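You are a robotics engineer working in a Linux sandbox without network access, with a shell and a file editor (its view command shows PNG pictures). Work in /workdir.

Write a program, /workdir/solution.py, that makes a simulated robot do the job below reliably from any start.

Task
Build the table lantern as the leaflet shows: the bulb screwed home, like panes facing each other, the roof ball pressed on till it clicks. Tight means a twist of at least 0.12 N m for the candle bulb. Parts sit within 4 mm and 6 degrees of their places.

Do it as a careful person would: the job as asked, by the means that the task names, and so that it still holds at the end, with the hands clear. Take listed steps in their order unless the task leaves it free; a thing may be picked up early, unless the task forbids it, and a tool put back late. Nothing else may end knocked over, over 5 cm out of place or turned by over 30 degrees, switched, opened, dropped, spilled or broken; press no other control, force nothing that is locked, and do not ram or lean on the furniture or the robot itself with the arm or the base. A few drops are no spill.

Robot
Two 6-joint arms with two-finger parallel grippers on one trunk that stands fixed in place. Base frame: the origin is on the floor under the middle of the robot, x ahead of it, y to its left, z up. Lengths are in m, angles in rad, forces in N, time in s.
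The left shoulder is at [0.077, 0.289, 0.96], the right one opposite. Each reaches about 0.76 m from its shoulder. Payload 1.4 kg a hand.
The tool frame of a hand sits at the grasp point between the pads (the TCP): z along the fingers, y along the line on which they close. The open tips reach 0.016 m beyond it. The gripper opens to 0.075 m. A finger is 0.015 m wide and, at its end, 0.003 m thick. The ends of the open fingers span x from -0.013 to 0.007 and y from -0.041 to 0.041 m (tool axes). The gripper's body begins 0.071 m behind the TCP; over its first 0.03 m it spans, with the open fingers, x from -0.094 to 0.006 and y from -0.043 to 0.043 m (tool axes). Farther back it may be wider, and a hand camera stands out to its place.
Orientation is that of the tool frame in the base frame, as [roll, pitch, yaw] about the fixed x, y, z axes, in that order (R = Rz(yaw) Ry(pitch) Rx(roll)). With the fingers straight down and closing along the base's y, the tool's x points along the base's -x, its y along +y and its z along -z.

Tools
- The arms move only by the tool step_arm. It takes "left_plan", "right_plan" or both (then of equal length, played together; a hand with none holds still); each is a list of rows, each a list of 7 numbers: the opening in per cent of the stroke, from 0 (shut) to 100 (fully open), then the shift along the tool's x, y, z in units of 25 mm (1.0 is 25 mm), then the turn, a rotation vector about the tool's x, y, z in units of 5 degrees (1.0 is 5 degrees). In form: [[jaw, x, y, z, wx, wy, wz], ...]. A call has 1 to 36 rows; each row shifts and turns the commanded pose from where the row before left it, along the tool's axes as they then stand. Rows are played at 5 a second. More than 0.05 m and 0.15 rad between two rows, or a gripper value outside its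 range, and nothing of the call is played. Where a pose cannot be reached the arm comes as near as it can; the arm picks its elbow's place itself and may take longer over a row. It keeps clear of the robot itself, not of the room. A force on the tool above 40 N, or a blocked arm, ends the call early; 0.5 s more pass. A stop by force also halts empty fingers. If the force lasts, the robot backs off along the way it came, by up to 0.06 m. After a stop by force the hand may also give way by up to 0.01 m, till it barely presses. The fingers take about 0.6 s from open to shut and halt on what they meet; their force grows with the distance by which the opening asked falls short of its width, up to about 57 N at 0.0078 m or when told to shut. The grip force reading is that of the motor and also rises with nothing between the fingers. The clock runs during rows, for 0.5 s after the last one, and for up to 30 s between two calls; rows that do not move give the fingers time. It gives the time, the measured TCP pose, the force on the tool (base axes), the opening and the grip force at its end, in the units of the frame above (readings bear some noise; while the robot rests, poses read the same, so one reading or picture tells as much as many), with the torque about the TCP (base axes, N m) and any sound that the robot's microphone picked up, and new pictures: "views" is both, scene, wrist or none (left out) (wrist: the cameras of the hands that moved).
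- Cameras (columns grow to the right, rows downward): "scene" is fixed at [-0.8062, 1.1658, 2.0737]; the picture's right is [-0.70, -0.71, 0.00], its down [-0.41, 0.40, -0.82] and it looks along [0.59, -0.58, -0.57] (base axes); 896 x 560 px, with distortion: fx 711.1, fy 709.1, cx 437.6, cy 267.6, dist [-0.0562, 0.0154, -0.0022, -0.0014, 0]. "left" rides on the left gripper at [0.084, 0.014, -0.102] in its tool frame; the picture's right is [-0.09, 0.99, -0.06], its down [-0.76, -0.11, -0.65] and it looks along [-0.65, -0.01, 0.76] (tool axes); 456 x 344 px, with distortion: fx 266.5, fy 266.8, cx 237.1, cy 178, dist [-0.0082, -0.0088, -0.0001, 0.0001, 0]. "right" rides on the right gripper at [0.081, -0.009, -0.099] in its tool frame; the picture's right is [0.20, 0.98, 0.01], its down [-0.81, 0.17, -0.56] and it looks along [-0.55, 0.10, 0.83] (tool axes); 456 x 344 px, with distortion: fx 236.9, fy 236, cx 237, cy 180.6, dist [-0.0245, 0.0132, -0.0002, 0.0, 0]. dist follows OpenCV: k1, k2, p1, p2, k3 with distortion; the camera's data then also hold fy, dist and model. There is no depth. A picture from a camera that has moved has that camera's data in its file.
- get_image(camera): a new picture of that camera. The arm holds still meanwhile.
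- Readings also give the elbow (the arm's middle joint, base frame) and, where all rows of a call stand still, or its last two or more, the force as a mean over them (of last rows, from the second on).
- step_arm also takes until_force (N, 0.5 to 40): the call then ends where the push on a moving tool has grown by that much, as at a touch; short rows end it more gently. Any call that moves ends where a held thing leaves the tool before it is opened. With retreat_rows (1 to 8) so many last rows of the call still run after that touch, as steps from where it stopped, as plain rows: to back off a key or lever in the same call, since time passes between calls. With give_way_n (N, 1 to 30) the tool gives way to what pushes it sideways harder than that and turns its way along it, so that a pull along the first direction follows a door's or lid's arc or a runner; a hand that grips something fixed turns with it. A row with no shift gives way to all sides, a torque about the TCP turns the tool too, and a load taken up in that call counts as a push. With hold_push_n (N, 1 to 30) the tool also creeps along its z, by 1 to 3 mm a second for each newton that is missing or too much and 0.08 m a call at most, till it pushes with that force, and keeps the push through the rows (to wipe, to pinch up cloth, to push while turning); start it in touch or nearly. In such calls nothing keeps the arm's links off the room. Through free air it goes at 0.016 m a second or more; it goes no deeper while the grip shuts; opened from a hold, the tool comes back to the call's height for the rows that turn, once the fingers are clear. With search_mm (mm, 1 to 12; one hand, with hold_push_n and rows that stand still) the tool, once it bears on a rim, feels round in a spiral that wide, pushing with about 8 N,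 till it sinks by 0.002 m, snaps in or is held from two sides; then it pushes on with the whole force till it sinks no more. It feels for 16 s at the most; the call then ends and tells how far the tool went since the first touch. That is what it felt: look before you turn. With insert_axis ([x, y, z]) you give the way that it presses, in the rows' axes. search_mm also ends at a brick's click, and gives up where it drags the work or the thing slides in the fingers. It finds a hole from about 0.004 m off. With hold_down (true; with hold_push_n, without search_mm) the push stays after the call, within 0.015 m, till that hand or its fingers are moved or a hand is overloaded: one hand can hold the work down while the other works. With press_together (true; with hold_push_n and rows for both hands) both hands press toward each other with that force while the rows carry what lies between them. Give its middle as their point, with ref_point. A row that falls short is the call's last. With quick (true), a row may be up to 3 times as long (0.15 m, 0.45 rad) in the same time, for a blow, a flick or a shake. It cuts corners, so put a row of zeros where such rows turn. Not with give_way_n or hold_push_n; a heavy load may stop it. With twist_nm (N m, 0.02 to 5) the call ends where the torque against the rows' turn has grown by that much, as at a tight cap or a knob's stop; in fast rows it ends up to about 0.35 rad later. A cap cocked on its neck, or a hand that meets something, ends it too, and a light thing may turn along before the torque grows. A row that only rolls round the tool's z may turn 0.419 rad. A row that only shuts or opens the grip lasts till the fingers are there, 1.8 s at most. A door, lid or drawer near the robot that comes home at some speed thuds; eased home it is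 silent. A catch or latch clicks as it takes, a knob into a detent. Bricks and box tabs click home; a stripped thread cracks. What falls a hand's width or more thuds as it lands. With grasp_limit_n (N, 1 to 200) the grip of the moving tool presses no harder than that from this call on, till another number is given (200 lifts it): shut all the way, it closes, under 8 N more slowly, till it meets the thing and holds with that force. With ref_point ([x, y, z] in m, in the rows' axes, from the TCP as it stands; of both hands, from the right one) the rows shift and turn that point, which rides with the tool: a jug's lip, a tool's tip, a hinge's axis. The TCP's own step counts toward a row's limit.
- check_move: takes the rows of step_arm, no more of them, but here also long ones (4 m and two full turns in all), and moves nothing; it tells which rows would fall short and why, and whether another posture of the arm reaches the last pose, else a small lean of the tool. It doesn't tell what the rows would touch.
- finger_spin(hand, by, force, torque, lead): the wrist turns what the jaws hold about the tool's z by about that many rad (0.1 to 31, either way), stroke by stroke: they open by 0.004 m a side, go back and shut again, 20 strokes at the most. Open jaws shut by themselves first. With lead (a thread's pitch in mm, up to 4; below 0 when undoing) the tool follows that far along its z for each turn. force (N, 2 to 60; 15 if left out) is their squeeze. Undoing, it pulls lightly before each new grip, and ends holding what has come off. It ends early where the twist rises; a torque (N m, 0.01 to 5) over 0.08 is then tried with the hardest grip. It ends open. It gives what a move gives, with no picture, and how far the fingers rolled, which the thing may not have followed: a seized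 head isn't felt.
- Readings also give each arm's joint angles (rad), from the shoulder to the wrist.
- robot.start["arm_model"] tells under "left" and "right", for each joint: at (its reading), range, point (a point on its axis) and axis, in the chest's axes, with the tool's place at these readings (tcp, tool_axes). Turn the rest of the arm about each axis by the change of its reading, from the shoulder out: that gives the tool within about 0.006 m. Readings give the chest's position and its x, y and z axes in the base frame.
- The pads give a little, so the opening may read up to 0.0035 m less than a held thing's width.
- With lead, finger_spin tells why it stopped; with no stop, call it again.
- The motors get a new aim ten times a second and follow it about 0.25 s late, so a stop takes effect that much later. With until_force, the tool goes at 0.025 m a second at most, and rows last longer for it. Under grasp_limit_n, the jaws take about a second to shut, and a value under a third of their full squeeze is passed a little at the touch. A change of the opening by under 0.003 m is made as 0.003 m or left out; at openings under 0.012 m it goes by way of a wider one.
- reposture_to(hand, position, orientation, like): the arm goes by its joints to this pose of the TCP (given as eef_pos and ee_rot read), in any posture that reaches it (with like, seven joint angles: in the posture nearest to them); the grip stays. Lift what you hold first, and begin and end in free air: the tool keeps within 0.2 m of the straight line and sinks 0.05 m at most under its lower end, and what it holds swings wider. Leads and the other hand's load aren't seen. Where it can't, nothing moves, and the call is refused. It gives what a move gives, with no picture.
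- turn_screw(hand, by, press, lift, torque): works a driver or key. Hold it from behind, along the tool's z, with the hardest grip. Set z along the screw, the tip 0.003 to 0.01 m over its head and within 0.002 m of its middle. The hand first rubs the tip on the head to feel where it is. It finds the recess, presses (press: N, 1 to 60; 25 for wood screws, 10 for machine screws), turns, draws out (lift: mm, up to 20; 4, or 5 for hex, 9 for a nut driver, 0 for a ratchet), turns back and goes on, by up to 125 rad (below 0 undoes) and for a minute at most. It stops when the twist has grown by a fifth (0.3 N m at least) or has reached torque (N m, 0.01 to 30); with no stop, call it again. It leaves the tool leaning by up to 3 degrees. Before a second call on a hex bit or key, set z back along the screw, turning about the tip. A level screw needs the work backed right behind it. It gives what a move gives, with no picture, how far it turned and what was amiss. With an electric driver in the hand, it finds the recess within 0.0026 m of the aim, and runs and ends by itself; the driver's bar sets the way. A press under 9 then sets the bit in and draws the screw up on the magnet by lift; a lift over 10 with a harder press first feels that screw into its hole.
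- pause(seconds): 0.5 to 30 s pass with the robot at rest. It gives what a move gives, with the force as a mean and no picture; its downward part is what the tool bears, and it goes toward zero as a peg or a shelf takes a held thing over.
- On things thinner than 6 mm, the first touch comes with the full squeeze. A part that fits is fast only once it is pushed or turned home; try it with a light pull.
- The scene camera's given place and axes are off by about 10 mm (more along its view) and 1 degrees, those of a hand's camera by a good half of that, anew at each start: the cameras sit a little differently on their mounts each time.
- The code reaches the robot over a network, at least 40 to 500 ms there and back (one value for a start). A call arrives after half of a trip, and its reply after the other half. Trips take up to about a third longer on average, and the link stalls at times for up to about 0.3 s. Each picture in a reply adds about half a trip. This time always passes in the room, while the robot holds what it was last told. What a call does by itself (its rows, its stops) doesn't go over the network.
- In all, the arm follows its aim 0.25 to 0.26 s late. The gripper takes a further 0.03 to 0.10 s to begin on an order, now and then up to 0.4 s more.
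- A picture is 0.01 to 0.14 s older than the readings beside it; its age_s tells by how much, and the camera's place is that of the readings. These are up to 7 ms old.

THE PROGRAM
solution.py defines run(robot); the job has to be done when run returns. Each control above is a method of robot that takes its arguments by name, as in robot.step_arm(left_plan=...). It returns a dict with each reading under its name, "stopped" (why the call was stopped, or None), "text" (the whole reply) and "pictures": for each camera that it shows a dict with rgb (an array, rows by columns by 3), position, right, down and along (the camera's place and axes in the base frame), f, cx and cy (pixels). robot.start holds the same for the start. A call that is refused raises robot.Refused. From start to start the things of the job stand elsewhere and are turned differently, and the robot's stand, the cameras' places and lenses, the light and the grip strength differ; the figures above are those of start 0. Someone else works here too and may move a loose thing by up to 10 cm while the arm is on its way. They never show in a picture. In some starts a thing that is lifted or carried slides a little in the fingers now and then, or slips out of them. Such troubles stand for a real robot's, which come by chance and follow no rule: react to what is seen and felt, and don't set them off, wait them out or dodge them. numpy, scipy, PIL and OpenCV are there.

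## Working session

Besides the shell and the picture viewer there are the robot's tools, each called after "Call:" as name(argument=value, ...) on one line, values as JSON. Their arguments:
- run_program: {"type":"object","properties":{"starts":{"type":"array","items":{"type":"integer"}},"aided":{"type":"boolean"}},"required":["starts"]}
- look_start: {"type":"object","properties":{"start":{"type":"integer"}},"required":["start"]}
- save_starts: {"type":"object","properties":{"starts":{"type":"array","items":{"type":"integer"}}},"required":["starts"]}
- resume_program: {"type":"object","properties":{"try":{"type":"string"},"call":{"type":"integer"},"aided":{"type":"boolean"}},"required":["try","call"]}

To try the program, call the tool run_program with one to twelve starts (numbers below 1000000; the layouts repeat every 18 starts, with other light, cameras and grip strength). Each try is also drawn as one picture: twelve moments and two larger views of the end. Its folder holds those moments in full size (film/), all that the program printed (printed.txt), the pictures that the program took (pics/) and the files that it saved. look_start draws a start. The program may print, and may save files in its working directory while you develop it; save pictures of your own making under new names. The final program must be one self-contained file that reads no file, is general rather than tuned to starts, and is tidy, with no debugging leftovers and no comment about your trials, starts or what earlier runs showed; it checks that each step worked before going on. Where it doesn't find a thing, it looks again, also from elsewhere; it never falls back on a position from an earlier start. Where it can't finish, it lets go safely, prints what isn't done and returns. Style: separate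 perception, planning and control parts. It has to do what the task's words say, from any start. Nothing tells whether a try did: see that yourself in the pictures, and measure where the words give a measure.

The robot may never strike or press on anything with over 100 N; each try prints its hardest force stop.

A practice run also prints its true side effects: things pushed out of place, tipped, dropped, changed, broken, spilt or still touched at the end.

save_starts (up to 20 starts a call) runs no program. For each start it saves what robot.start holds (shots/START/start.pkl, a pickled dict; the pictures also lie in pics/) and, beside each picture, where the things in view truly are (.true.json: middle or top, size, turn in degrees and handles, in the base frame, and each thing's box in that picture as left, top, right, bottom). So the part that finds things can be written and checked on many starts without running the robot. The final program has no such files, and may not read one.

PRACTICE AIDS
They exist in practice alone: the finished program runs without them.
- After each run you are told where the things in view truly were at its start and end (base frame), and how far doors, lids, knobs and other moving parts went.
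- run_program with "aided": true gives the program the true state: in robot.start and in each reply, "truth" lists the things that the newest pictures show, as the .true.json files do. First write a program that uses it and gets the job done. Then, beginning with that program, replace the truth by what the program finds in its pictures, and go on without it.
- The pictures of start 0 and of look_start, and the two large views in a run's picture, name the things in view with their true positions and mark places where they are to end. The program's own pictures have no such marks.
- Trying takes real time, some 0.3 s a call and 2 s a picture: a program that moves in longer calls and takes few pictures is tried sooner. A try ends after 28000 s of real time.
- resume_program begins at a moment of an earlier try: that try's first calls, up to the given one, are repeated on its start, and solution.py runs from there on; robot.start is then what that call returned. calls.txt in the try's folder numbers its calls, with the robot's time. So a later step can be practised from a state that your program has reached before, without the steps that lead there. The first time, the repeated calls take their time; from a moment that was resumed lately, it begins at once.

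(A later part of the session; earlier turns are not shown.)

```bash
cd /workdir && ls -la . src dev runs && cat src/00_geometry.py
```

```text
.:
total 44
drwxr-xr-x  8 agent agent 4096 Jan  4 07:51 .
drwxr-xr-x 22 root  root  4096 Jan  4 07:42 ..
drwxr-xr-x  2 agent agent 4096 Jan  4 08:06 dev
drwxr-xr-x  2 agent agent 4096 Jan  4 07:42 pics
drwxr-xr-x  7 agent agent 4096 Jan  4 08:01 runs
drwxr-xr-x 20 agent agent 4096 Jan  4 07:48 shots
-rw-r--r--  1 agent agent 5384 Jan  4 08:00 solution.py
drwxr-xr-x  2 agent agent 4096 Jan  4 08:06 src
drwxr-xr-x  3 agent agent 4096 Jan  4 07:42 start0

dev:
total 141072
drwxr-xr-x 2 agent agent     4096 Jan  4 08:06 .
drwxr-xr-x 8 agent agent     4096 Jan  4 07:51 ..
-rw-r--r-- 1 agent agent  1959717 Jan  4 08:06 a.png
-rw-r--r-- 1 agent agent    39220 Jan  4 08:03 b.png
-rw-r--r-- 1 agent agent     1579 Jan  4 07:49 base0.py
-rw-r--r-- 1 agent agent    20484 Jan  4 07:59 err.pkl
-rw-r--r-- 1 agent agent     2219 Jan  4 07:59 err.py
-rw-r--r-- 1 agent agent     1454 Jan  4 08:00 err2.py
-rw-r--r-- 1 agent agent     1542 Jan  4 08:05 fing.py
-rw-r--r-- 1 agent agent     1074 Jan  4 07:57 fit1.py
-rw-r--r-- 1 agent agent     2809 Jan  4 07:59 fit2.py
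-rw-r--r-- 1 agent agent 34114741 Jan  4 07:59 fit2_004_start10.pkl
-rw-r--r-- 1 agent agent 34117258 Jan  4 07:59 fit2_004_start3.pkl
-rw-r--r-- 1 agent agent 34113830 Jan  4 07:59 fit_004_start10.pkl
-rw-r--r-- 1 agent agent 34116347 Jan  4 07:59 fit_004_start3.pkl
-rw-r--r-- 1 agent agent     1393 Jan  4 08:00 fr.py
-rw-r--r-- 1 agent agent      842 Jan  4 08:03 fr2.py
-rw-r--r-- 1 agent agent     1385 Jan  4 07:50 k.py
-rw-r--r-- 1 agent agent     3959 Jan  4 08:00 kin0.py
-rw-r--r-- 1 agent agent     1449 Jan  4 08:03 lay.py
-rw-r--r-- 1 agent agent      920 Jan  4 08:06 lib.py
-rw-r--r-- 1 agent agent  2900028 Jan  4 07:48 m0.png
-rw-r--r-- 1 agent agent  2967519 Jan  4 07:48 m1.png
-rw-r--r-- 1 agent agent      840 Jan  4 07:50 mont.py
-rw-r--r-- 1 agent agent     1096 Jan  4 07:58 o1.txt
-rw-r--r-- 1 agent agent      771 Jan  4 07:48 summ.py
-rw-r--r-- 1 agent agent      985 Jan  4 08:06 t1.py
-rw-r--r-- 1 agent agent    10566 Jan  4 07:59 vis0.py

runs:
total 28
drwxr-xr-x 7 agent agent 4096 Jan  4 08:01 .
drwxr-xr-x 8 agent agent 4096 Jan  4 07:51 ..
drwxr-xr-x 3 agent agent 4096 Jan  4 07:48 002_start7
drwxr-xr-x 4 agent agent 4096 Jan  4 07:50 003_start3
drwxr-xr-x 4 agent agent 4096 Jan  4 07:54 004_start10
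drwxr-xr-x 4 agent agent 4096 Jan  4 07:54 004_start3
drwxr-xr-x 4 agent agent 4096 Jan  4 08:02 005_start15

src:
total 48
drwxr-xr-x 2 agent agent  4096 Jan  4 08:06 .
drwxr-xr-x 8 agent agent  4096 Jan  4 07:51 ..
-rw-r--r-- 1 agent agent  7249 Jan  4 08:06 00_geometry.py
-rw-r--r-- 1 agent agent  8874 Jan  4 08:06 10_shapes.py
-rw-r--r-- 1 agent agent 19413 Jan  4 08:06 20_perception.py
"""Builds the table lantern with two arms, guided by the hand cameras.

The file has five parts: geometry, part shapes, perception, planning and control; the job itself
comes last. Perception fits edge models of the parts to the pictures and keeps one joint estimate
of the parts' poses, the kit's size and the errors of the arms' own readings.
"""
import copy
import itertools
from collections import namedtuple

import cv2
import numpy as np
from numpy.linalg import norm
from scipy.spatial import ConvexHull
from scipy.spatial.transform import Rotation

MM = 1e-3
DEG = np.pi / 180
QUARTER = np.pi / 2
SIDES = ("left", "right")
UP = np.array([0.0, 0.0, 1.0])


class Setback(Exception):
    """A step did not work out; the message says what was seen."""


# ==================================================================================================
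# Geometry. Poses are 4 x 4 matrices; most functions also take stacks of them.
# ==================================================================================================

def shift(x=0.0, y=0.0, z=0.0):
    x, y, z = np.broadcast_arrays(x, y, z)
    pose = np.tile(np.eye(4), x.shape + (1, 1))
    pose[..., :3, 3] = np.stack([x, y, z], -1)
    return pose


def turn(axis, angle):
    """Rotation about the axis named "x", "y" or "z"."""
    i, j = {"x": (1, 2), "y": (2, 0), "z": (0, 1)}[axis]
    pose = np.tile(np.eye(4), np.shape(angle) + (1, 1))
    pose[..., i, i] = pose[..., j, j] = np.cos(angle)
    pose[..., j, i] = np.sin(angle)
    pose[..., i, j] = -np.sin(angle)
    return pose


def make_pose(rotation, position):
    pose = shift(*position)
    pose[:3, :3] = Rotation.from_matrix(rotation).as_matrix()
    return pose


def invert(pose):
    return np.linalg.inv(pose)


def apply(pose, points):
    """Points (n x 3) carried by a pose, or by each pose of a stack."""
    return np.asarray(points) @ np.swapaxes(pose[..., :3, :3], -1, -2) + pose[..., None, :3, 3]


def to_local(pose, point):
    return (point - pose[:3, 3]) @ pose[:3, :3]


def from_vector(vector):
    pose = shift(*vector[:3])
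    pose[:3, :3] = cv2.Rodrigues(np.array(vector[3:], float))[0]
    return pose


def to_vector(pose):
    return np.r_[pose[:3, 3], Rotation.from_matrix(pose[:3, :3]).as_rotvec()]


def adjoint(pose):
    """Maps a small motion in a pose's own axes to the same motion about the base's origin."""
    rotation, (x, y, z) = pose[:3, :3], pose[:3, 3]
    matrix = np.zeros((6, 6))
    matrix[:3, :3] = matrix[3:, 3:] = rotation
    matrix[:3, 3:] = np.array([[0, -z, y], [z, 0, -x], [-y, x, 0]]) @ rotation
    return matrix


def unit(vectors):
    return vectors / (norm(vectors, axis=-1, keepdims=True) + 1e-12)


def yaw_of(pose):
    return np.arctan2(pose[..., 1, 0], pose[..., 0, 0])


def lean_of(pose):
    return np.arccos(np.clip(pose[..., 2, 2], -1, 1))


def wrap(angle, period=2 * np.pi):
    return (angle + period / 2) % period - period / 2


def grid(*axes):
    """All combinations of the given values, as one flat array for each argument."""
    return [values.ravel() for values in np.meshgrid(*axes, indexing="ij")]


def attitude(heading, tilt):
    """Tool orientation: the fingers lean by tilt from straight down toward the heading."""
    return turn("z", heading) @ turn("y", np.pi - np.asarray(tilt))


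def straight(start, goal, step, turn_step):
    """Evenly spaced poses from just after start up to goal."""
    motion = to_vector(invert(start) @ goal)
    count = int(max(norm(motion[:3]) / step, norm(motion[3:]) / turn_step)) + 1
    return np.array([start @ from_vector(motion * (i + 1) / count) for i in range(count)])


class Kinematics:
    """One arm as its readings describe it: a yaw joint, three pitch joints, a yaw and a roll."""

    SQUARE = np.array([0, 0, QUARTER, 0, QUARTER, 0])

    def __init__(self, model, chest):
        moving = [i for i, axis in enumerate(model["axis"]) if any(axis)]
        self.low, self.high = np.array(model["range"])[moving].T
        pose, points, axes = shift(*chest), [], []
        for i, angle in zip(moving, self.SQUARE):
            point, axis = np.array(model["point"][i]), unit(np.array(model["axis"][i]))
            points.append(apply(pose, [point])[0])
            axes.append(pose[:3, :3] @ axis)
            swing = from_vector(np.r_[0, 0, 0, axis * (angle - model["at"][i])])
            pose = pose @ shift(*point) @ swing @ shift(*-point)
        wrist = np.array([points[4][0], points[0][1], points[3][2]])
        self.signs = np.round(np.sum(axes, 1))
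        self.base = np.r_[points[0][:2], points[1][2]]
        self.links = np.diff([np.zeros(3), self.base, *points[1:4], wrist, wrist], axis=0)
        self.links[1:, 1] = 0
        self.tool = shift(*(apply(pose, [model["tcp"]])[0] - wrist)) @ turn("y", QUARTER)

    def frames(self, joints):
        """The frames of the six joints and of the tool."""
        angles = (joints - self.SQUARE) * self.signs
        frames = [np.eye(4)]
        for i, axis in enumerate("zyyyzx"):
            frames.append(frames[-1] @ shift(*self.links[i]) @ turn(axis, angles[..., i]))
        return frames[1:] + [frames[-1] @ self.tool]

    def forward(self, joints):
        return self.frames(joints)[-1]

    def screws(self, joints):
        """Column by column, the motion about the base's origin that each joint causes."""
        frames = np.array(self.frames(joints)[:6])
        axes = frames[range(6), :3, [2, 1, 1, 1, 2, 0]] * self.signs[:, None]
        return np.c_[np.cross(frames[:, :3, 3], axes), axes].T

    def jacobian(self, joints, point):
        return adjoint(shift(*-point)) @ self.screws(joints)

    def inverse(self, pose):
        """Joint angles with the elbow up; NaN where the pose is too far away."""
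        wrist = pose @ invert(self.tool)
        x, y, z = np.moveaxis(wrist[..., :3, 3] - self.base, -1, 0)
        yaw = np.arctan2(y, x)
        hand = turn("z", -yaw) @ wrist
        pitch = np.arctan2(-hand[..., 2, 0], hand[..., 0, 0])
        swing = np.arcsin(np.clip(hand[..., 1, 0], -1, 1))
        roll = np.arctan2(-hand[..., 1, 2], hand[..., 1, 1])
        out = np.hypot(x, y) - self.links[1, 0] - self.links[4, 0] * np.cos(pitch)
        up = z + self.links[4, 0] * np.sin(pitch)
        upper, fore = norm(self.links[2]), norm(self.links[3])
        cosine = (out ** 2 + up ** 2 - upper ** 2 - fore ** 2) / (2 * upper * fore)
        bend = np.arccos(np.where(abs(cosine) < 1, cosine, np.nan))
        shoulder = np.arctan2(out, up) - np.arctan2(fore * np.sin(bend), upper + fore * cosine)
        elbow = bend - np.arctan2(self.links[3, 0], self.links[3, 2])
        angles = np.stack([yaw, shoulder, elbow, pitch - shoulder - elbow, swing, roll], -1)
        return angles * self.signs + self.SQUARE

    def room(self, joints):
        """The angle left to the nearest joint limit or to a stretched elbow; below 0 if none."""
        stretched = np.arctan2(self.links[3, 2], self.links[3, 0]) + 0.15
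        low = np.maximum(self.low, [-np.inf, -np.inf, stretched, -np.inf, 0.3, -np.inf])
        high = np.minimum(self.high, [np.inf, np.inf, 2.75, np.inf, np.pi - 0.3, np.inf])
        return np.nan_to_num(np.minimum(joints - low, high - joints).min(-1), nan=-1.0)
```

```bash
cd /workdir && cat src/10_shapes.py
```

```text
# ==================================================================================================
# Shapes. The kit's measures are in mm at its nominal size; its true size is found by perception.
# ==================================================================================================

CORNERS = np.array([[1, 1], [-1, 1], [-1, -1], [1, -1]])
PLINTH_HALF, PLINTH_TOP, HOLDER_TOP, POST_SPAN = 74, 32, 60, 52
POST_HALF, POST_BODY, POST_LENGTH, POST_SEAT = 10, 135, 146, 14
PANE_HALF, PANE_HEIGHT = 46.25, 116.5
FRAME_HALF, FRAME_INNER, FRAME_HEIGHT = 68, 40.3, 13
ROOF_HALF, ROOF_EAVE, VENT_HALF, VENT_FOOT, VENT_TOP, PIN_TOP = 61, 8, 15, 38, 53, 62
RACK_TOP, BULB_SLOT = 24, -135
POST_SLOTS, PANE_SLOTS = (-72, -24, 24, 72), (-63, -21, 21, 63)
BULB_PROFILE = [(7, 0), (7, 20), (10, 28), (15, 38), (17.5, 50), (16, 64), (11, 78), (5, 86),
                (0.1, 88)]
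BALL_PROFILE = [(8, 0), (8, 9), (6.5, 10.2), (8.7, 13), (10, 18), (8.7, 23), (5, 26.7), (0.1, 28)]


class Shape:
    """The edges that a picture shows of a rigid thing, and convex solids that fill it."""

    def __init__(self):
        self.edges = np.zeros((0, 13))      # point, step along the edge, two face normals, weight
        self.rings = np.zeros((0, 5))       # radius, height, normal (two values), length
        self.solids = []                    # face planes
        self.corners = []                   # the solids' vertices

    def edge(self, start, end, normal, other_normal, weight=1.0):
        span = np.subtract(end, start)
        count = max(2, int(norm(span) / 4))
        points = start + np.outer((np.arange(count) + 0.75) / (count + 0.5), span)
        rest = np.tile(np.r_[span / count, normal, other_normal, weight], (count, 1))
        if weight:
            self.edges = np.r_[self.edges, np.c_[points, rest]]
        return self

    def solid(self, vertices):
        planes = ConvexHull(vertices).equations
        self.solids.append(planes[np.unique(planes.round(3), axis=0, return_index=True)[1]])
        self.corners.append(np.array(vertices, float))
        return self

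    def block(self, xs, ys, zs):
        return self.solid(list(itertools.product(xs, ys, zs)))

    def prism(self, half, bottom, top, top_half=None, middle=(0, 0), weights=(0.4, 1), fill=True):
        """A box or a cut pyramid; weights are those of its lower and upper edges."""
        low = np.c_[CORNERS * half + middle, [bottom] * 4]
        high = np.c_[CORNERS * (top_half or half) + middle, [top] * 4]
        normals = unit(np.cross(np.roll(low, -1, 0) - low, high - low))
        for i in range(-1, 3):
            self.edge(low[i], low[i + 1], normals[i], -UP, weights[0])
            self.edge(high[i], high[i + 1], normals[i], UP, weights[1])
            self.edge(low[i], high[i], normals[i], normals[i - 1], top - bottom > 8)
        return self.solid(np.r_[low, high]) if fill else self

    def square(self, half, height, middle=(0, 0), weight=1.0):
        points = np.c_[CORNERS * half + middle, [height] * 4]
        for i in range(4):
            self.edge(points[i - 1], points[i], UP, UP, weight)
        return self

    def circle(self, radius, height, middle=(0, 0), facing=1):
        angles, step = np.linspace(0, 2 * np.pi, int(radius) + 6, endpoint=False, retstep=True)
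        for angle in angles:
            out, along = turn("z", angle)[:3, :2].T
            point = np.r_[middle, height] + radius * out
            self.edges = np.r_[self.edges, [[*point, *along * radius * step, *UP * facing, *out, 1]]]
        return self

    def lathe(self, profile):
        """A body turned about z, from its (radius, height) outline."""
        profile = np.array(profile, float)
        for start, span in zip(profile, np.diff(profile, axis=0)):
            count = int(norm(span) / 4) + 1
            for i in range(count):
                ring = [*start + span * (i + 0.5) / count, *unit(span[::-1]) * (1, -1)]
                self.rings = np.r_[self.rings, [ring + [norm(span) / count]]]
        outline = profile[np.unique(np.linspace(0, len(profile) - 1, 5).astype(int))]
        spokes = turn("z", np.arange(10) * np.pi / 5)
        return self.solid(apply(spokes, np.insert(outline, 1, 0, 1)).reshape(-1, 3))

    def outline(self, eye):
        """Points, steps and weights of the edges that face an eye at this point."""
        view = unit(eye - self.edges[:, :3])
        facing = np.maximum((view * self.edges[:, 6:9]).sum(1), (view * self.edges[:, 9:12]).sum(1))
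        rows = [self.edges[facing > 0.05][:, [0, 1, 2, 3, 4, 5, 12]]]
        radius, height, out, up, length = self.rings.T
        cosine = (out * radius + up * (height - eye[2])) / (out * norm(eye[:2]) + 1e-9)
        for sign in (1, -1) if len(self.rings) else ():
            angle = np.arctan2(eye[1], eye[0]) + sign * np.arccos(np.clip(cosine, -1, 1))
            spoke = np.c_[np.cos(angle), np.sin(angle)]
            points = np.c_[spoke * radius[:, None], height]
            steps = unit(np.cross(np.c_[spoke * out[:, None], up], points - eye)) * length[:, None]
            rows.append(np.c_[points, steps, np.ones(len(points))][abs(cosine) < 1])
        rows = np.concatenate(rows)
        return rows[:, :3], rows[:, 3:6], rows[:, 6]

    def hides(self, points, eye, grown):
        """Which points lie behind the solids, grown by a margin, as seen from the eye."""
        hidden = np.zeros(len(points), bool)
        rays = unit(points - eye)
        for planes, corners in zip(self.solids, self.corners):
            middle = corners.mean(0)
            reach = norm(corners - middle, axis=1).max() + 2 * abs(grown)
            near = np.flatnonzero((rays @ (middle - eye)) ** 2 > norm(middle - eye) ** 2 - reach ** 2)
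            at_point = points[near] @ planes[:, :3].T + planes[:, 3] - grown
            at_eye = planes[:, :3] @ eye + planes[:, 3] - grown
            crossing = at_point / (at_point - at_eye + 1e-12)
            enters = np.where(at_point > 0, np.where(at_eye > 0, 2, crossing), 0).max(1)
            leaves = np.where((at_point <= 0) & (at_eye > 0), crossing, 1).min(1)
            hidden[near] |= enters < leaves
        return hidden


def plinth_shape():
    shape = Shape().prism(PLINTH_HALF - 0.3, 0, PLINTH_TOP - 0.35)
    for corner in CORNERS * POST_SPAN:
        shape.square(10.9, PLINTH_TOP - 0.2, corner, 1.5)
    shape.lathe([(15, PLINTH_TOP), (15, HOLDER_TOP)])
    return shape.circle(15, HOLDER_TOP - 0.4).circle(7.3, HOLDER_TOP - 0.4)


def post_shape():
    shape = Shape().prism(POST_HALF - 0.15, 0.3, POST_BODY - 0.4, weights=(1.5, 1.5))
    return shape.lathe([(4, POST_BODY), (4, 142), (3.5, 144), (2, 145.5), (0.1, POST_LENGTH)])


def frame_shape():
    shape = Shape().prism(FRAME_HALF - 0.25, 0.2, FRAME_HEIGHT - 0.2, fill=False)
    shape.square(FRAME_INNER, FRAME_HEIGHT - 0.2).square(FRAME_INNER, 0.2, weight=0.4)
    for sign in (1, -1):
        bar, length = (sign * FRAME_INNER, sign * FRAME_HALF), (-FRAME_HALF, FRAME_HALF)
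        shape.block(bar, length, (0, FRAME_HEIGHT)).block(length, bar, (0, FRAME_HEIGHT))
    for corner in CORNERS * POST_SPAN:
        shape.circle(5.05, FRAME_HEIGHT, corner)
    return shape


def roof_shape():
    shape = Shape().prism(ROOF_HALF, ROOF_EAVE, ROOF_EAVE + 2, weights=(0.5, 0.5))
    shape.prism(ROOF_HALF, ROOF_EAVE + 2, VENT_FOOT, VENT_HALF - 0.3, weights=(0, 0.4))
    shape.prism(VENT_HALF - 0.3, VENT_FOOT, VENT_TOP, weights=(0, 1))
    return shape.lathe([(2.5, VENT_TOP), (2.5, PIN_TOP - 1), (0.1, PIN_TOP)])


def finger_shape(sign):
    """One finger in the tool's axes, with its pad at y = 0."""
    sections = np.array([(16, -7, 1.7), (-11, -28, 6.2), (-42, -60, 18.7), (-54, -88, 23.5),
                         (-72, -94, 24)])
    shape = Shape()
    for pair in zip(sections, sections[1:]):
        shape.solid([(x, y, z) for z, back, thick in pair
                     for x in (5, back) for y in (0, sign * thick)])
    rim = [(5, 0, 16)] + [(5, sign * thick, z) for z, _, thick in sections[:4]]
    for start, end in zip(rim, rim[1:]):
        shape.edge(start, end, (1, 0, 0), (1, 0, 0))
    return shape


def hand_shape():
    shape = Shape().block((-94, 6), (-42, 42), (-95, -64)).block((-76, -14), (-30, 30), (-200, -95))
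    return shape


SHAPES = {
    "plinth": plinth_shape(),
    "post": post_shape(),
    "frame": frame_shape(),
    "roof": roof_shape(),
    "pane": Shape().prism((PANE_HALF, 1.5), 0, PANE_HEIGHT, weights=(1, 1)),
    "bulb": Shape().lathe(BULB_PROFILE),
    "ball": Shape().lathe(BALL_PROFILE).circle(8, 0, facing=-1),
    "post rack": Shape().prism((128.7, 19.9), 0, RACK_TOP - 0.5, middle=(-29.2, 0)),
    "pane rack": Shape().prism((77.8, 54.8), 0, RACK_TOP - 0.4),
    "hand": hand_shape(),
    "finger+": finger_shape(1),
    "finger-": finger_shape(-1),
    "camera": Shape(),
    "table": Shape(),
}
```

```bash
cd /workdir && cat src/20_perception.py
```

```text
# ==================================================================================================
# Perception
# ==================================================================================================

class Picture:
    """A hand camera's picture with the readings that go with it."""

    def __init__(self, side, data, readings):
        self.side, self.readings, self.rgb = side, readings, np.asarray(data["rgb"])
        self.focal = np.array([data["f"], data.get("fy", data["f"])])
        self.centre = np.array([data["cx"], data["cy"]])
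        self.distortion = np.array(data.get("dist", np.zeros(5)))
        self.size = np.array(self.rgb.shape[1::-1])
        self.light = cv2.GaussianBlur(((self.rgb + np.float32(6)) / 100) ** 2.2, (0, 0), 0.5)
        self.grain = edge_grain(self.light ** (1 / 3) * 140, 1.3)

    def project(self, points):
        """Pixels of points in the camera's axes."""
        flat = np.clip(points[..., :2] / np.maximum(points[..., 2:], MM), -1.7, 1.7)
        k1, k2, p1, p2 = self.distortion[:4]
        r2 = (flat ** 2).sum(-1, keepdims=True)
        skew = 2 * flat.prod(-1, keepdims=True) * (p1, p2) + (r2 + 2 * flat ** 2) * (p2, p1)
        return (flat * (1 + k1 * r2 + k2 * r2 ** 2) + skew) * self.focal + self.centre

    def shows(self, points):
        pixels = self.project(points)
        return ((pixels > 4) & (pixels < self.size - 5)).all(-1) & (points[..., 2] > 0.02)

    def colours(self, points):
        return sample(self.rgb, self.project(points)[None])[0].astype(float)

    def edges_across(self, pixels, normals, reach):
        """Offsets and strengths (0 to 1) of the clearest edges along each normal."""
        offsets = np.arange(-reach - 1.5, reach + 1.6, 0.5)
        line = pixels[:, None] + offsets[:, None] * normals[:, None]
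        along = (normals[:, ::-1] * (1, -1))[:, None]
        profile = np.mean([sample(self.light, line + k * along) for k in (-2, -1, 0, 1, 2)], 0)
        slope = norm(profile[:, 3:] - profile[:, :-3], axis=2)
        contrast = (65 * slope / norm(profile[:, 3:] + profile[:, :-3], axis=2) ** 0.67)[:, 1:-1]
        before, here, after = slope[:, :-2], slope[:, 1:-1], slope[:, 2:]
        found = offsets[2:-3] + 0.25 + 0.25 * (before - after) / (before - 2 * here + after - 1e-9)
        peak = (here >= before) & (here > after) & (contrast > 2)
        strength = peak * contrast ** 2 / (contrast ** 2 + 30)
        best = np.argsort(-strength, 1)[:, :4]
        return np.take_along_axis(found * peak, best, 1), np.take_along_axis(strength, best, 1)


def sample(image, pixels):
    return cv2.remap(image, pixels.astype(np.float32), None, cv2.INTER_LINEAR,
                     borderMode=cv2.BORDER_REPLICATE)


def edge_grain(image, blur):
    """For each pixel the doubled direction of its gradient, of length near 1 on a clear edge."""
    dx, dy = cv2.Sobel(image, -1, 1, 0) / 8, cv2.Sobel(image, -1, 0, 1) / 8
    power = (dx * dx + dy * dy).sum(2) + 50
    grain = np.dstack([(dx * dx - dy * dy).sum(2) / power, 2 * (dx * dy).sum(2) / power])
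    return cv2.GaussianBlur(grain, (0, 0), blur)


def doubled(normals):
    x, y = np.moveaxis(normals, -1, 0)
    return np.stack([x * x - y * y, 2 * x * y], -1)


class Body:
    """A rigid thing whose pose is kept relative to a parent: in kit mm on a part, else in m."""

    def __init__(self, kind, parent, local, slots):
        self.kind, self.parent, self.local, self.slots = kind, parent, local, slots
        self.shape = SHAPES[kind]
        self.in_kit = kind not in ("table", "leaflet", "hand", "camera", "finger+", "finger-")
        self.colour = None

    def chain(self):
        return [self] + (self.parent.chain() if self.parent else [])


class ArmModel:
    """An arm's readings and what is known of their errors: offset, sag and backlash per joint."""

    SPREAD = np.array([[0.6, 0.8, 0.8, 3.5, 1.5, 1.8],
                       [0.0, 0.6, 0.6, 2.5, 2.0, 2.0],
                       [0.13, 0.05, 0.05, 0.1, 0.13, 0.16]]) * DEG

    def __init__(self, world, side, start):
        self.kinematics = Kinematics(start["arm_model"][side], np.round(start["chest position"], 3))
        self.errors = np.array([np.zeros(6), [0, 1.2, 0.3, 5.5, 2, 2], np.zeros(6)]) * DEG
        self.slots = world.new_slots(self.SPREAD.ravel())
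        self.hand = world.add("hand", None, np.eye(4), spread(0.2, 0.2, 0.03, 0.03))
        self.fingers = [world.add(kind, self.hand, np.eye(4), spread(0.1, 0.1, 0.05, 0.05))
                        for kind in ("finger+", "finger-")]
        data = start["pictures"][side]
        camera = make_pose(np.c_[data["right"], data["down"], data["along"]], data["position"])
        tool = make_pose(Rotation.from_euler("xyz", start[side + "_ee_rot"]).as_matrix(),
                         start[side + "_eef_pos"])
        self.camera = world.add("camera", self.hand, invert(tool) @ camera, spread(5, 7, 0.4, 0.4))
        self.side, self.joints, self.levers, self.width = side, np.zeros(6), np.zeros(6), 0.0

    def read(self, reply):
        """Joint angles, refined by the finer reading of the tool's position, and the opening."""
        joints = np.delete(reply[self.side + "_joint angles"], 2)
        position = self.kinematics.forward(joints)[:3, 3]
        jacobian = self.kinematics.jacobian(joints, position)[:3]
        miss = reply[self.side + "_eef_pos"] - position
        joints += np.linalg.solve(jacobian.T @ jacobian + 0.1 * np.eye(6), jacobian.T @ miss)
        return joints, reply[self.side + "_gripper_width"]

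    def levers_at(self, joints):
        middle = apply(self.kinematics.forward(joints), [(-0.04, 0, -0.11)])[0]
        return -self.kinematics.jacobian(joints, middle)[2]

    def true_joints(self):
        return self.joints + self.errors[0] + self.errors[1] * self.levers + self.errors[2]

    def reading_for(self, true_joints):
        levers = self.levers_at(true_joints - self.errors[0])
        return true_joints - self.errors[0] - self.errors[1] * levers - self.errors[2]

    def room(self, true_joints):
        return self.kinematics.room(true_joints - self.errors[0])


def spread(across, up, lean, yaw):
    """Standard deviations of a pose, from mm and degrees."""
    return np.array([across * MM, across * MM, up * MM, lean * DEG, lean * DEG, yaw * DEG])


Marks = namedtuple("Marks", "body points steps weights")
Match = namedtuple("Match", "share amount")


class World:
    """The joint estimate of all poses, as an iterated Kalman filter over picture edges."""

    def __init__(self, start):
        self.scale = MM
        self.covariance = np.array([[0.05 ** 2]])
        self.bodies, self.cache = [], {}
        self.arms = {side: ArmModel(self, side, start) for side in SIDES}
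        self.table = self.add("table", None, shift(z=0.74), spread(0, 12, 0.1, 0))
        self.readings = {}
        self.take_readings({side: arm.read(start) for side, arm in self.arms.items()})

    # ---- Book-keeping

    def new_slots(self, deviations):
        count = len(self.covariance)
        self.covariance = np.pad(self.covariance, (0, len(deviations)))
        slots = np.arange(count, len(self.covariance))
        self.covariance[slots, slots] = np.square(deviations)
        self.cache = {}
        return slots

    def add(self, kind, parent, local, deviations):
        self.bodies.append(Body(kind, parent, local, self.new_slots(deviations)))
        return self.bodies[-1]

    def remove(self, body):
        self.bodies = [other for other in self.bodies if body not in other.chain()]

    def family(self, body):
        return [other for other in self.bodies if body in other.chain()]

    def all(self, kind, parent=None):
        return [body for body in self.bodies if body.kind == kind and parent in (None, body.parent)]

    def one(self, kind):
        return next(iter(self.all(kind)), None)

    def forget(self, slots, deviations):
        self.covariance[slots, :] = self.covariance[:, slots] = 0
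        self.covariance[slots, slots] = np.square(deviations)

    def loosen(self, body, deviations, pivot=(0, 0, 0)):
        """Allows for an unseen motion of a body about a point of its own (in m)."""
        lever = adjoint(shift(*pivot)) * deviations
        self.covariance[np.ix_(body.slots, body.slots)] += lever @ lever.T

    def put(self, body, parent, local, deviations):
        body.parent, body.local, self.cache = parent, local, {}
        self.forget(body.slots, deviations)

    def hand_over(self, body, parent):
        """Lets a body ride on another parent from now on, keeping what is known of its pose."""
        pose, before = self.frame(body)
        body.parent, body.local = parent, invert(self.pose(parent)) @ pose
        body.local[:3, 3] /= self.scale if parent.in_kit else 1
        self.cache = {}
        change = np.eye(len(self.covariance))
        change[body.slots] += adjoint(invert(pose)) @ (before - self.frame(body)[1])
        self.covariance = change @ self.covariance @ change.T

    def take_readings(self, readings):
        for side, (joints, width) in readings.items():
            arm = self.arms[side]
            moved = np.minimum(abs(joints - arm.joints) / 0.004, 1) ** 2
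            kept = np.ones(len(self.covariance))
            kept[arm.slots[12:]] = np.sqrt(1 - moved)
            self.covariance *= np.outer(kept, kept)
            self.covariance[arm.slots[12:], arm.slots[12:]] += moved * arm.SPREAD[2] ** 2
            arm.errors[2] *= abs(joints - arm.joints).max() < 0.3
            if abs(joints - arm.joints).max() > 0.1:
                self.put(arm.hand, None, np.eye(4), spread(0.3, 0.3, 0.03, 0.03))
            for finger, sign in zip(arm.fingers, (1, -1)):
                self.put(finger, arm.hand, shift(y=sign * width / 2), spread(0.3, 0.3, 0.1, 0.1))
            arm.joints, arm.width, arm.levers = joints, width, arm.levers_at(joints)
        self.readings = readings

    def snapshot(self):
        return (self.scale, self.covariance.copy(), [(b, b.parent, b.local) for b in self.bodies],
                [arm.errors.copy() for arm in self.arms.values()])

    def restore(self, snapshot):
        self.scale, covariance, places, errors = snapshot
        self.covariance, self.cache = covariance.copy(), {}
        self.bodies = [body for body, _, _ in places]
        for body, parent, local in places:
            body.parent, body.local = parent, local
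        for arm, error in zip(self.arms.values(), errors):
            arm.errors = error.copy()

    # ---- Poses and their derivatives

    def unit_of(self, body):
        return self.scale if body.in_kit else MM

    def metric(self, local):
        """A pose in kit mm as a pose in m."""
        pose = local.copy()
        pose[..., :3, 3] *= self.scale
        return pose

    def pose(self, body):
        return self.frame(body)[0]

    def frame(self, body):
        """A body's pose, and its motion about the base's origin for a change of each unknown."""
        if body not in self.cache:
            pose, motion, local = np.eye(4), np.zeros((6, len(self.covariance))), body.local
            if body.parent:
                pose, motion = self.frame(body.parent)
                motion = motion.copy()
                if body.parent.in_kit:
                    local = self.metric(local)
                    motion[:3, 0] += pose[:3, :3] @ local[:3, 3]
            for arm in self.arms.values():
                if body is arm.hand:
                    pose = arm.kinematics.forward(arm.true_joints())
                    screws = arm.kinematics.screws(arm.true_joints())
                    motion[:, arm.slots] = np.c_[screws, screws * arm.levers, screws]
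            motion[:, body.slots] = adjoint(pose @ local)
            self.cache[body] = pose @ local, motion
        return self.cache[body]

    def correct(self, change):
        self.scale *= np.exp(change[0])
        for body in self.bodies:
            body.local = self.moved(body, change[body.slots])
        for arm in self.arms.values():
            arm.errors = arm.errors + change[arm.slots].reshape(3, 6)
        self.cache = {}

    def moved(self, body, vector):
        on_part = body.parent and body.parent.in_kit
        return body.local @ from_vector(np.r_[vector[:3] / (self.scale if on_part else 1), vector[3:]])

    def view_of(self, picture):
        return self.pose(self.arms[picture.side].camera)

    def visible(self, picture, points, ignore=()):
        """Which of these points the picture shows, with nothing known in front of them."""
        view = self.view_of(picture)
        seen = picture.shows(apply(invert(view), points))
        for body in self.bodies:
            if body.shape.solids and body not in ignore and seen.any():
                pose, size = self.pose(body), self.unit_of(body)
                seen[seen] = ~body.shape.hides(to_local(pose, points[seen]) / size,
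                                               to_local(pose, view[:3, 3]) / size,
                                               2 if body.kind[:4] in ("hand", "fing") else -0.7)
        return seen

    def marks(self, picture, bodies):
        """The visible edge points of each body, in its own axes."""
        arm, view = self.arms[picture.side], self.view_of(picture)
        marks = []
        for own in (True, False):
            group = [body for body in bodies if (body in arm.fingers) == own]
            outlines = [body.shape.outline(to_local(self.pose(body), view[:3, 3]) / self.unit_of(body))
                        for body in group]
            points = [apply(self.pose(body), outline[0] * self.unit_of(body))
                      for body, outline in zip(group, outlines)]
            seen = self.visible(picture, np.concatenate(points + [np.zeros((0, 3))]),
                                self.family(arm.hand)[:3] if own else ())
            for body, outline in zip(group, outlines):
                keep, seen = seen[:len(outline[0])], seen[len(outline[0]):]
                if keep.any():
                    marks.append(Marks(body, *(values[keep] for values in outline)))
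        return marks

    def predict(self, picture, marks):
        """Pixels, normals and weights of the marks, and each pixel's change with the unknowns."""
        view, view_motion = self.frame(self.arms[picture.side].camera)
        to_view = invert(view)
        results = []
        for body, points, steps, weights in marks:
            pose, motion = self.frame(body)
            pose, size = to_view @ pose, self.unit_of(body)
            spots = apply(pose, points * size)
            pixels = picture.project(spots)
            along = picture.project(apply(pose, (points + 0.1 * steps) * size)) - pixels
            lens = np.zeros((len(spots), 2, 3))
            lens[:, [0, 1], [0, 1]] = 1
            lens[:, :, 2] = -spots[:, :2] / spots[:, 2:]
            lens *= (picture.focal / spots[:, 2:])[:, :, None]
            per_motion = np.concatenate([lens, np.cross(spots[:, None], lens)], 2)
            slopes = per_motion.reshape(-1, 6) @ (adjoint(to_view) @ (motion - view_motion))
            slopes[:, 0] += body.in_kit * (lens * (spots - pose[:3, 3])[:, None]).sum(2).ravel()
            results.append((pixels, unit(along[:, ::-1] * (-1, 1)),
                            weights * np.minimum(2 * norm(along, axis=1), 1.5),
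                            slopes.reshape(len(spots), 2, -1)))
        return [np.concatenate(values) for values in zip(*results)]

    # ---- Fitting

    def align(self, picture, marks):
        """Searches along the three most uncertain ways in which the marks can move together."""
        pixels, normals, weights, slopes = self.predict(picture, marks)
        every = slice(None, None, len(pixels) // 160 + 1)
        pixels, normals, weights, slopes = pixels[every], normals[every], weights[every], slopes[every]
        across = (slopes * normals[:, :, None]).sum(1)
        variances, ways = np.linalg.eigh(across @ self.covariance @ across.T)
        sizes = np.sqrt(np.maximum(variances[-3:], 1e-9) / len(pixels))
        if len(pixels) < 8 or sizes.max() < 1:
            return np.zeros(len(self.covariance))
        modes = self.covariance @ across.T @ ways[:, -3:] / (sizes * np.sqrt(len(pixels)))
        trials = np.array(grid(*[np.linspace(-3, 3, 2 * int(min(size, 14) * 2) + 1) * (size >= 0.5)
                                 for size in sizes])).T
        trials = trials[norm(trials, axis=1) < 3.3]
        moves = (slopes @ modes).reshape(-1, 3).T.astype(np.float32)
        wanted = (doubled(normals) * weights[:, None]).ravel() / weights.sum()
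        scores = []
        for chunk in np.array_split(trials.astype(np.float32), len(trials) // 4000 + 1):
            spots = (chunk @ moves).reshape(len(chunk), -1, 2) + pixels.astype(np.float32)
            scores.append(cv2.remap(picture.grain, spots, None, cv2.INTER_NEAREST)
                          .reshape(len(chunk), -1) @ wanted)
        return modes @ trials[np.argmax(np.concatenate(scores) - 0.004 * (trials ** 2).sum(1))]

    def fit(self, picture, bodies):
        """Fits bodies to a picture and takes the result into the estimate."""
        marks = self.marks(picture, bodies)
        if not marks:
            return {}
        total = self.align(picture, marks)
        self.correct(total)
        identity = np.eye(len(total))
        for blurs in ((4, 3), (2.5, 2), (1.5, 1), (0.7, 0.6))[0 if total.any() else 2:]:
            if blurs[0] in (4, 1.5) and total.any():
                marks = self.marks(picture, bodies) or marks
            pixels, normals, weights, slopes = self.predict(picture, marks)
            across = (slopes * normals[:, :, None]).sum(1)
            offsets, strengths = picture.edges_across(pixels, normals, 2 * blurs[0] + 1)
            step = np.zeros(len(total))
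            for blur in np.repeat(blurs, 2):
                misses = offsets - (across @ step)[:, None]
                belief = strengths / (1 + (misses / blur) ** 2) ** 2
                chosen = np.arange(len(pixels)), belief.argmax(1)
                weighted = across.T * (weights * belief[chosen] / (0.6 + blur) ** 2)
                information = weighted @ across
                gain = np.linalg.solve(identity + self.covariance @ information, self.covariance)
                step = gain @ (weighted @ offsets[chosen] + information @ total) - total
            self.correct(step)
            total = total + step
        self.covariance = (gain + gain.T) / 2
        hits = weights * ((abs(misses) < 0.9) & (strengths > 0.3)).any(1)
        ends = np.cumsum([len(mark.points) for mark in marks])[:-1]
        return {mark.body: Match(hit.sum() / (weight.sum() + 1e-9), weight.sum())
                for mark, hit, weight in zip(marks, np.split(hits, ends), np.split(weights, ends))}

    def try_fit(self, picture, bodies, least=0.5):
        """Like fit, but leaves the estimate alone unless enough of the edges are really there."""
        before = self.snapshot()
        matches = self.fit(picture, bodies)
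        whole = pooled(matches.values())
        if whole.share < least or whole.amount < 6:
            self.restore(before)
        return matches


def pooled(matches):
    amount = sum(match.amount for match in matches)
    return Match(sum(match.share * match.amount for match in matches) / (amount + 1e-9), amount)
```

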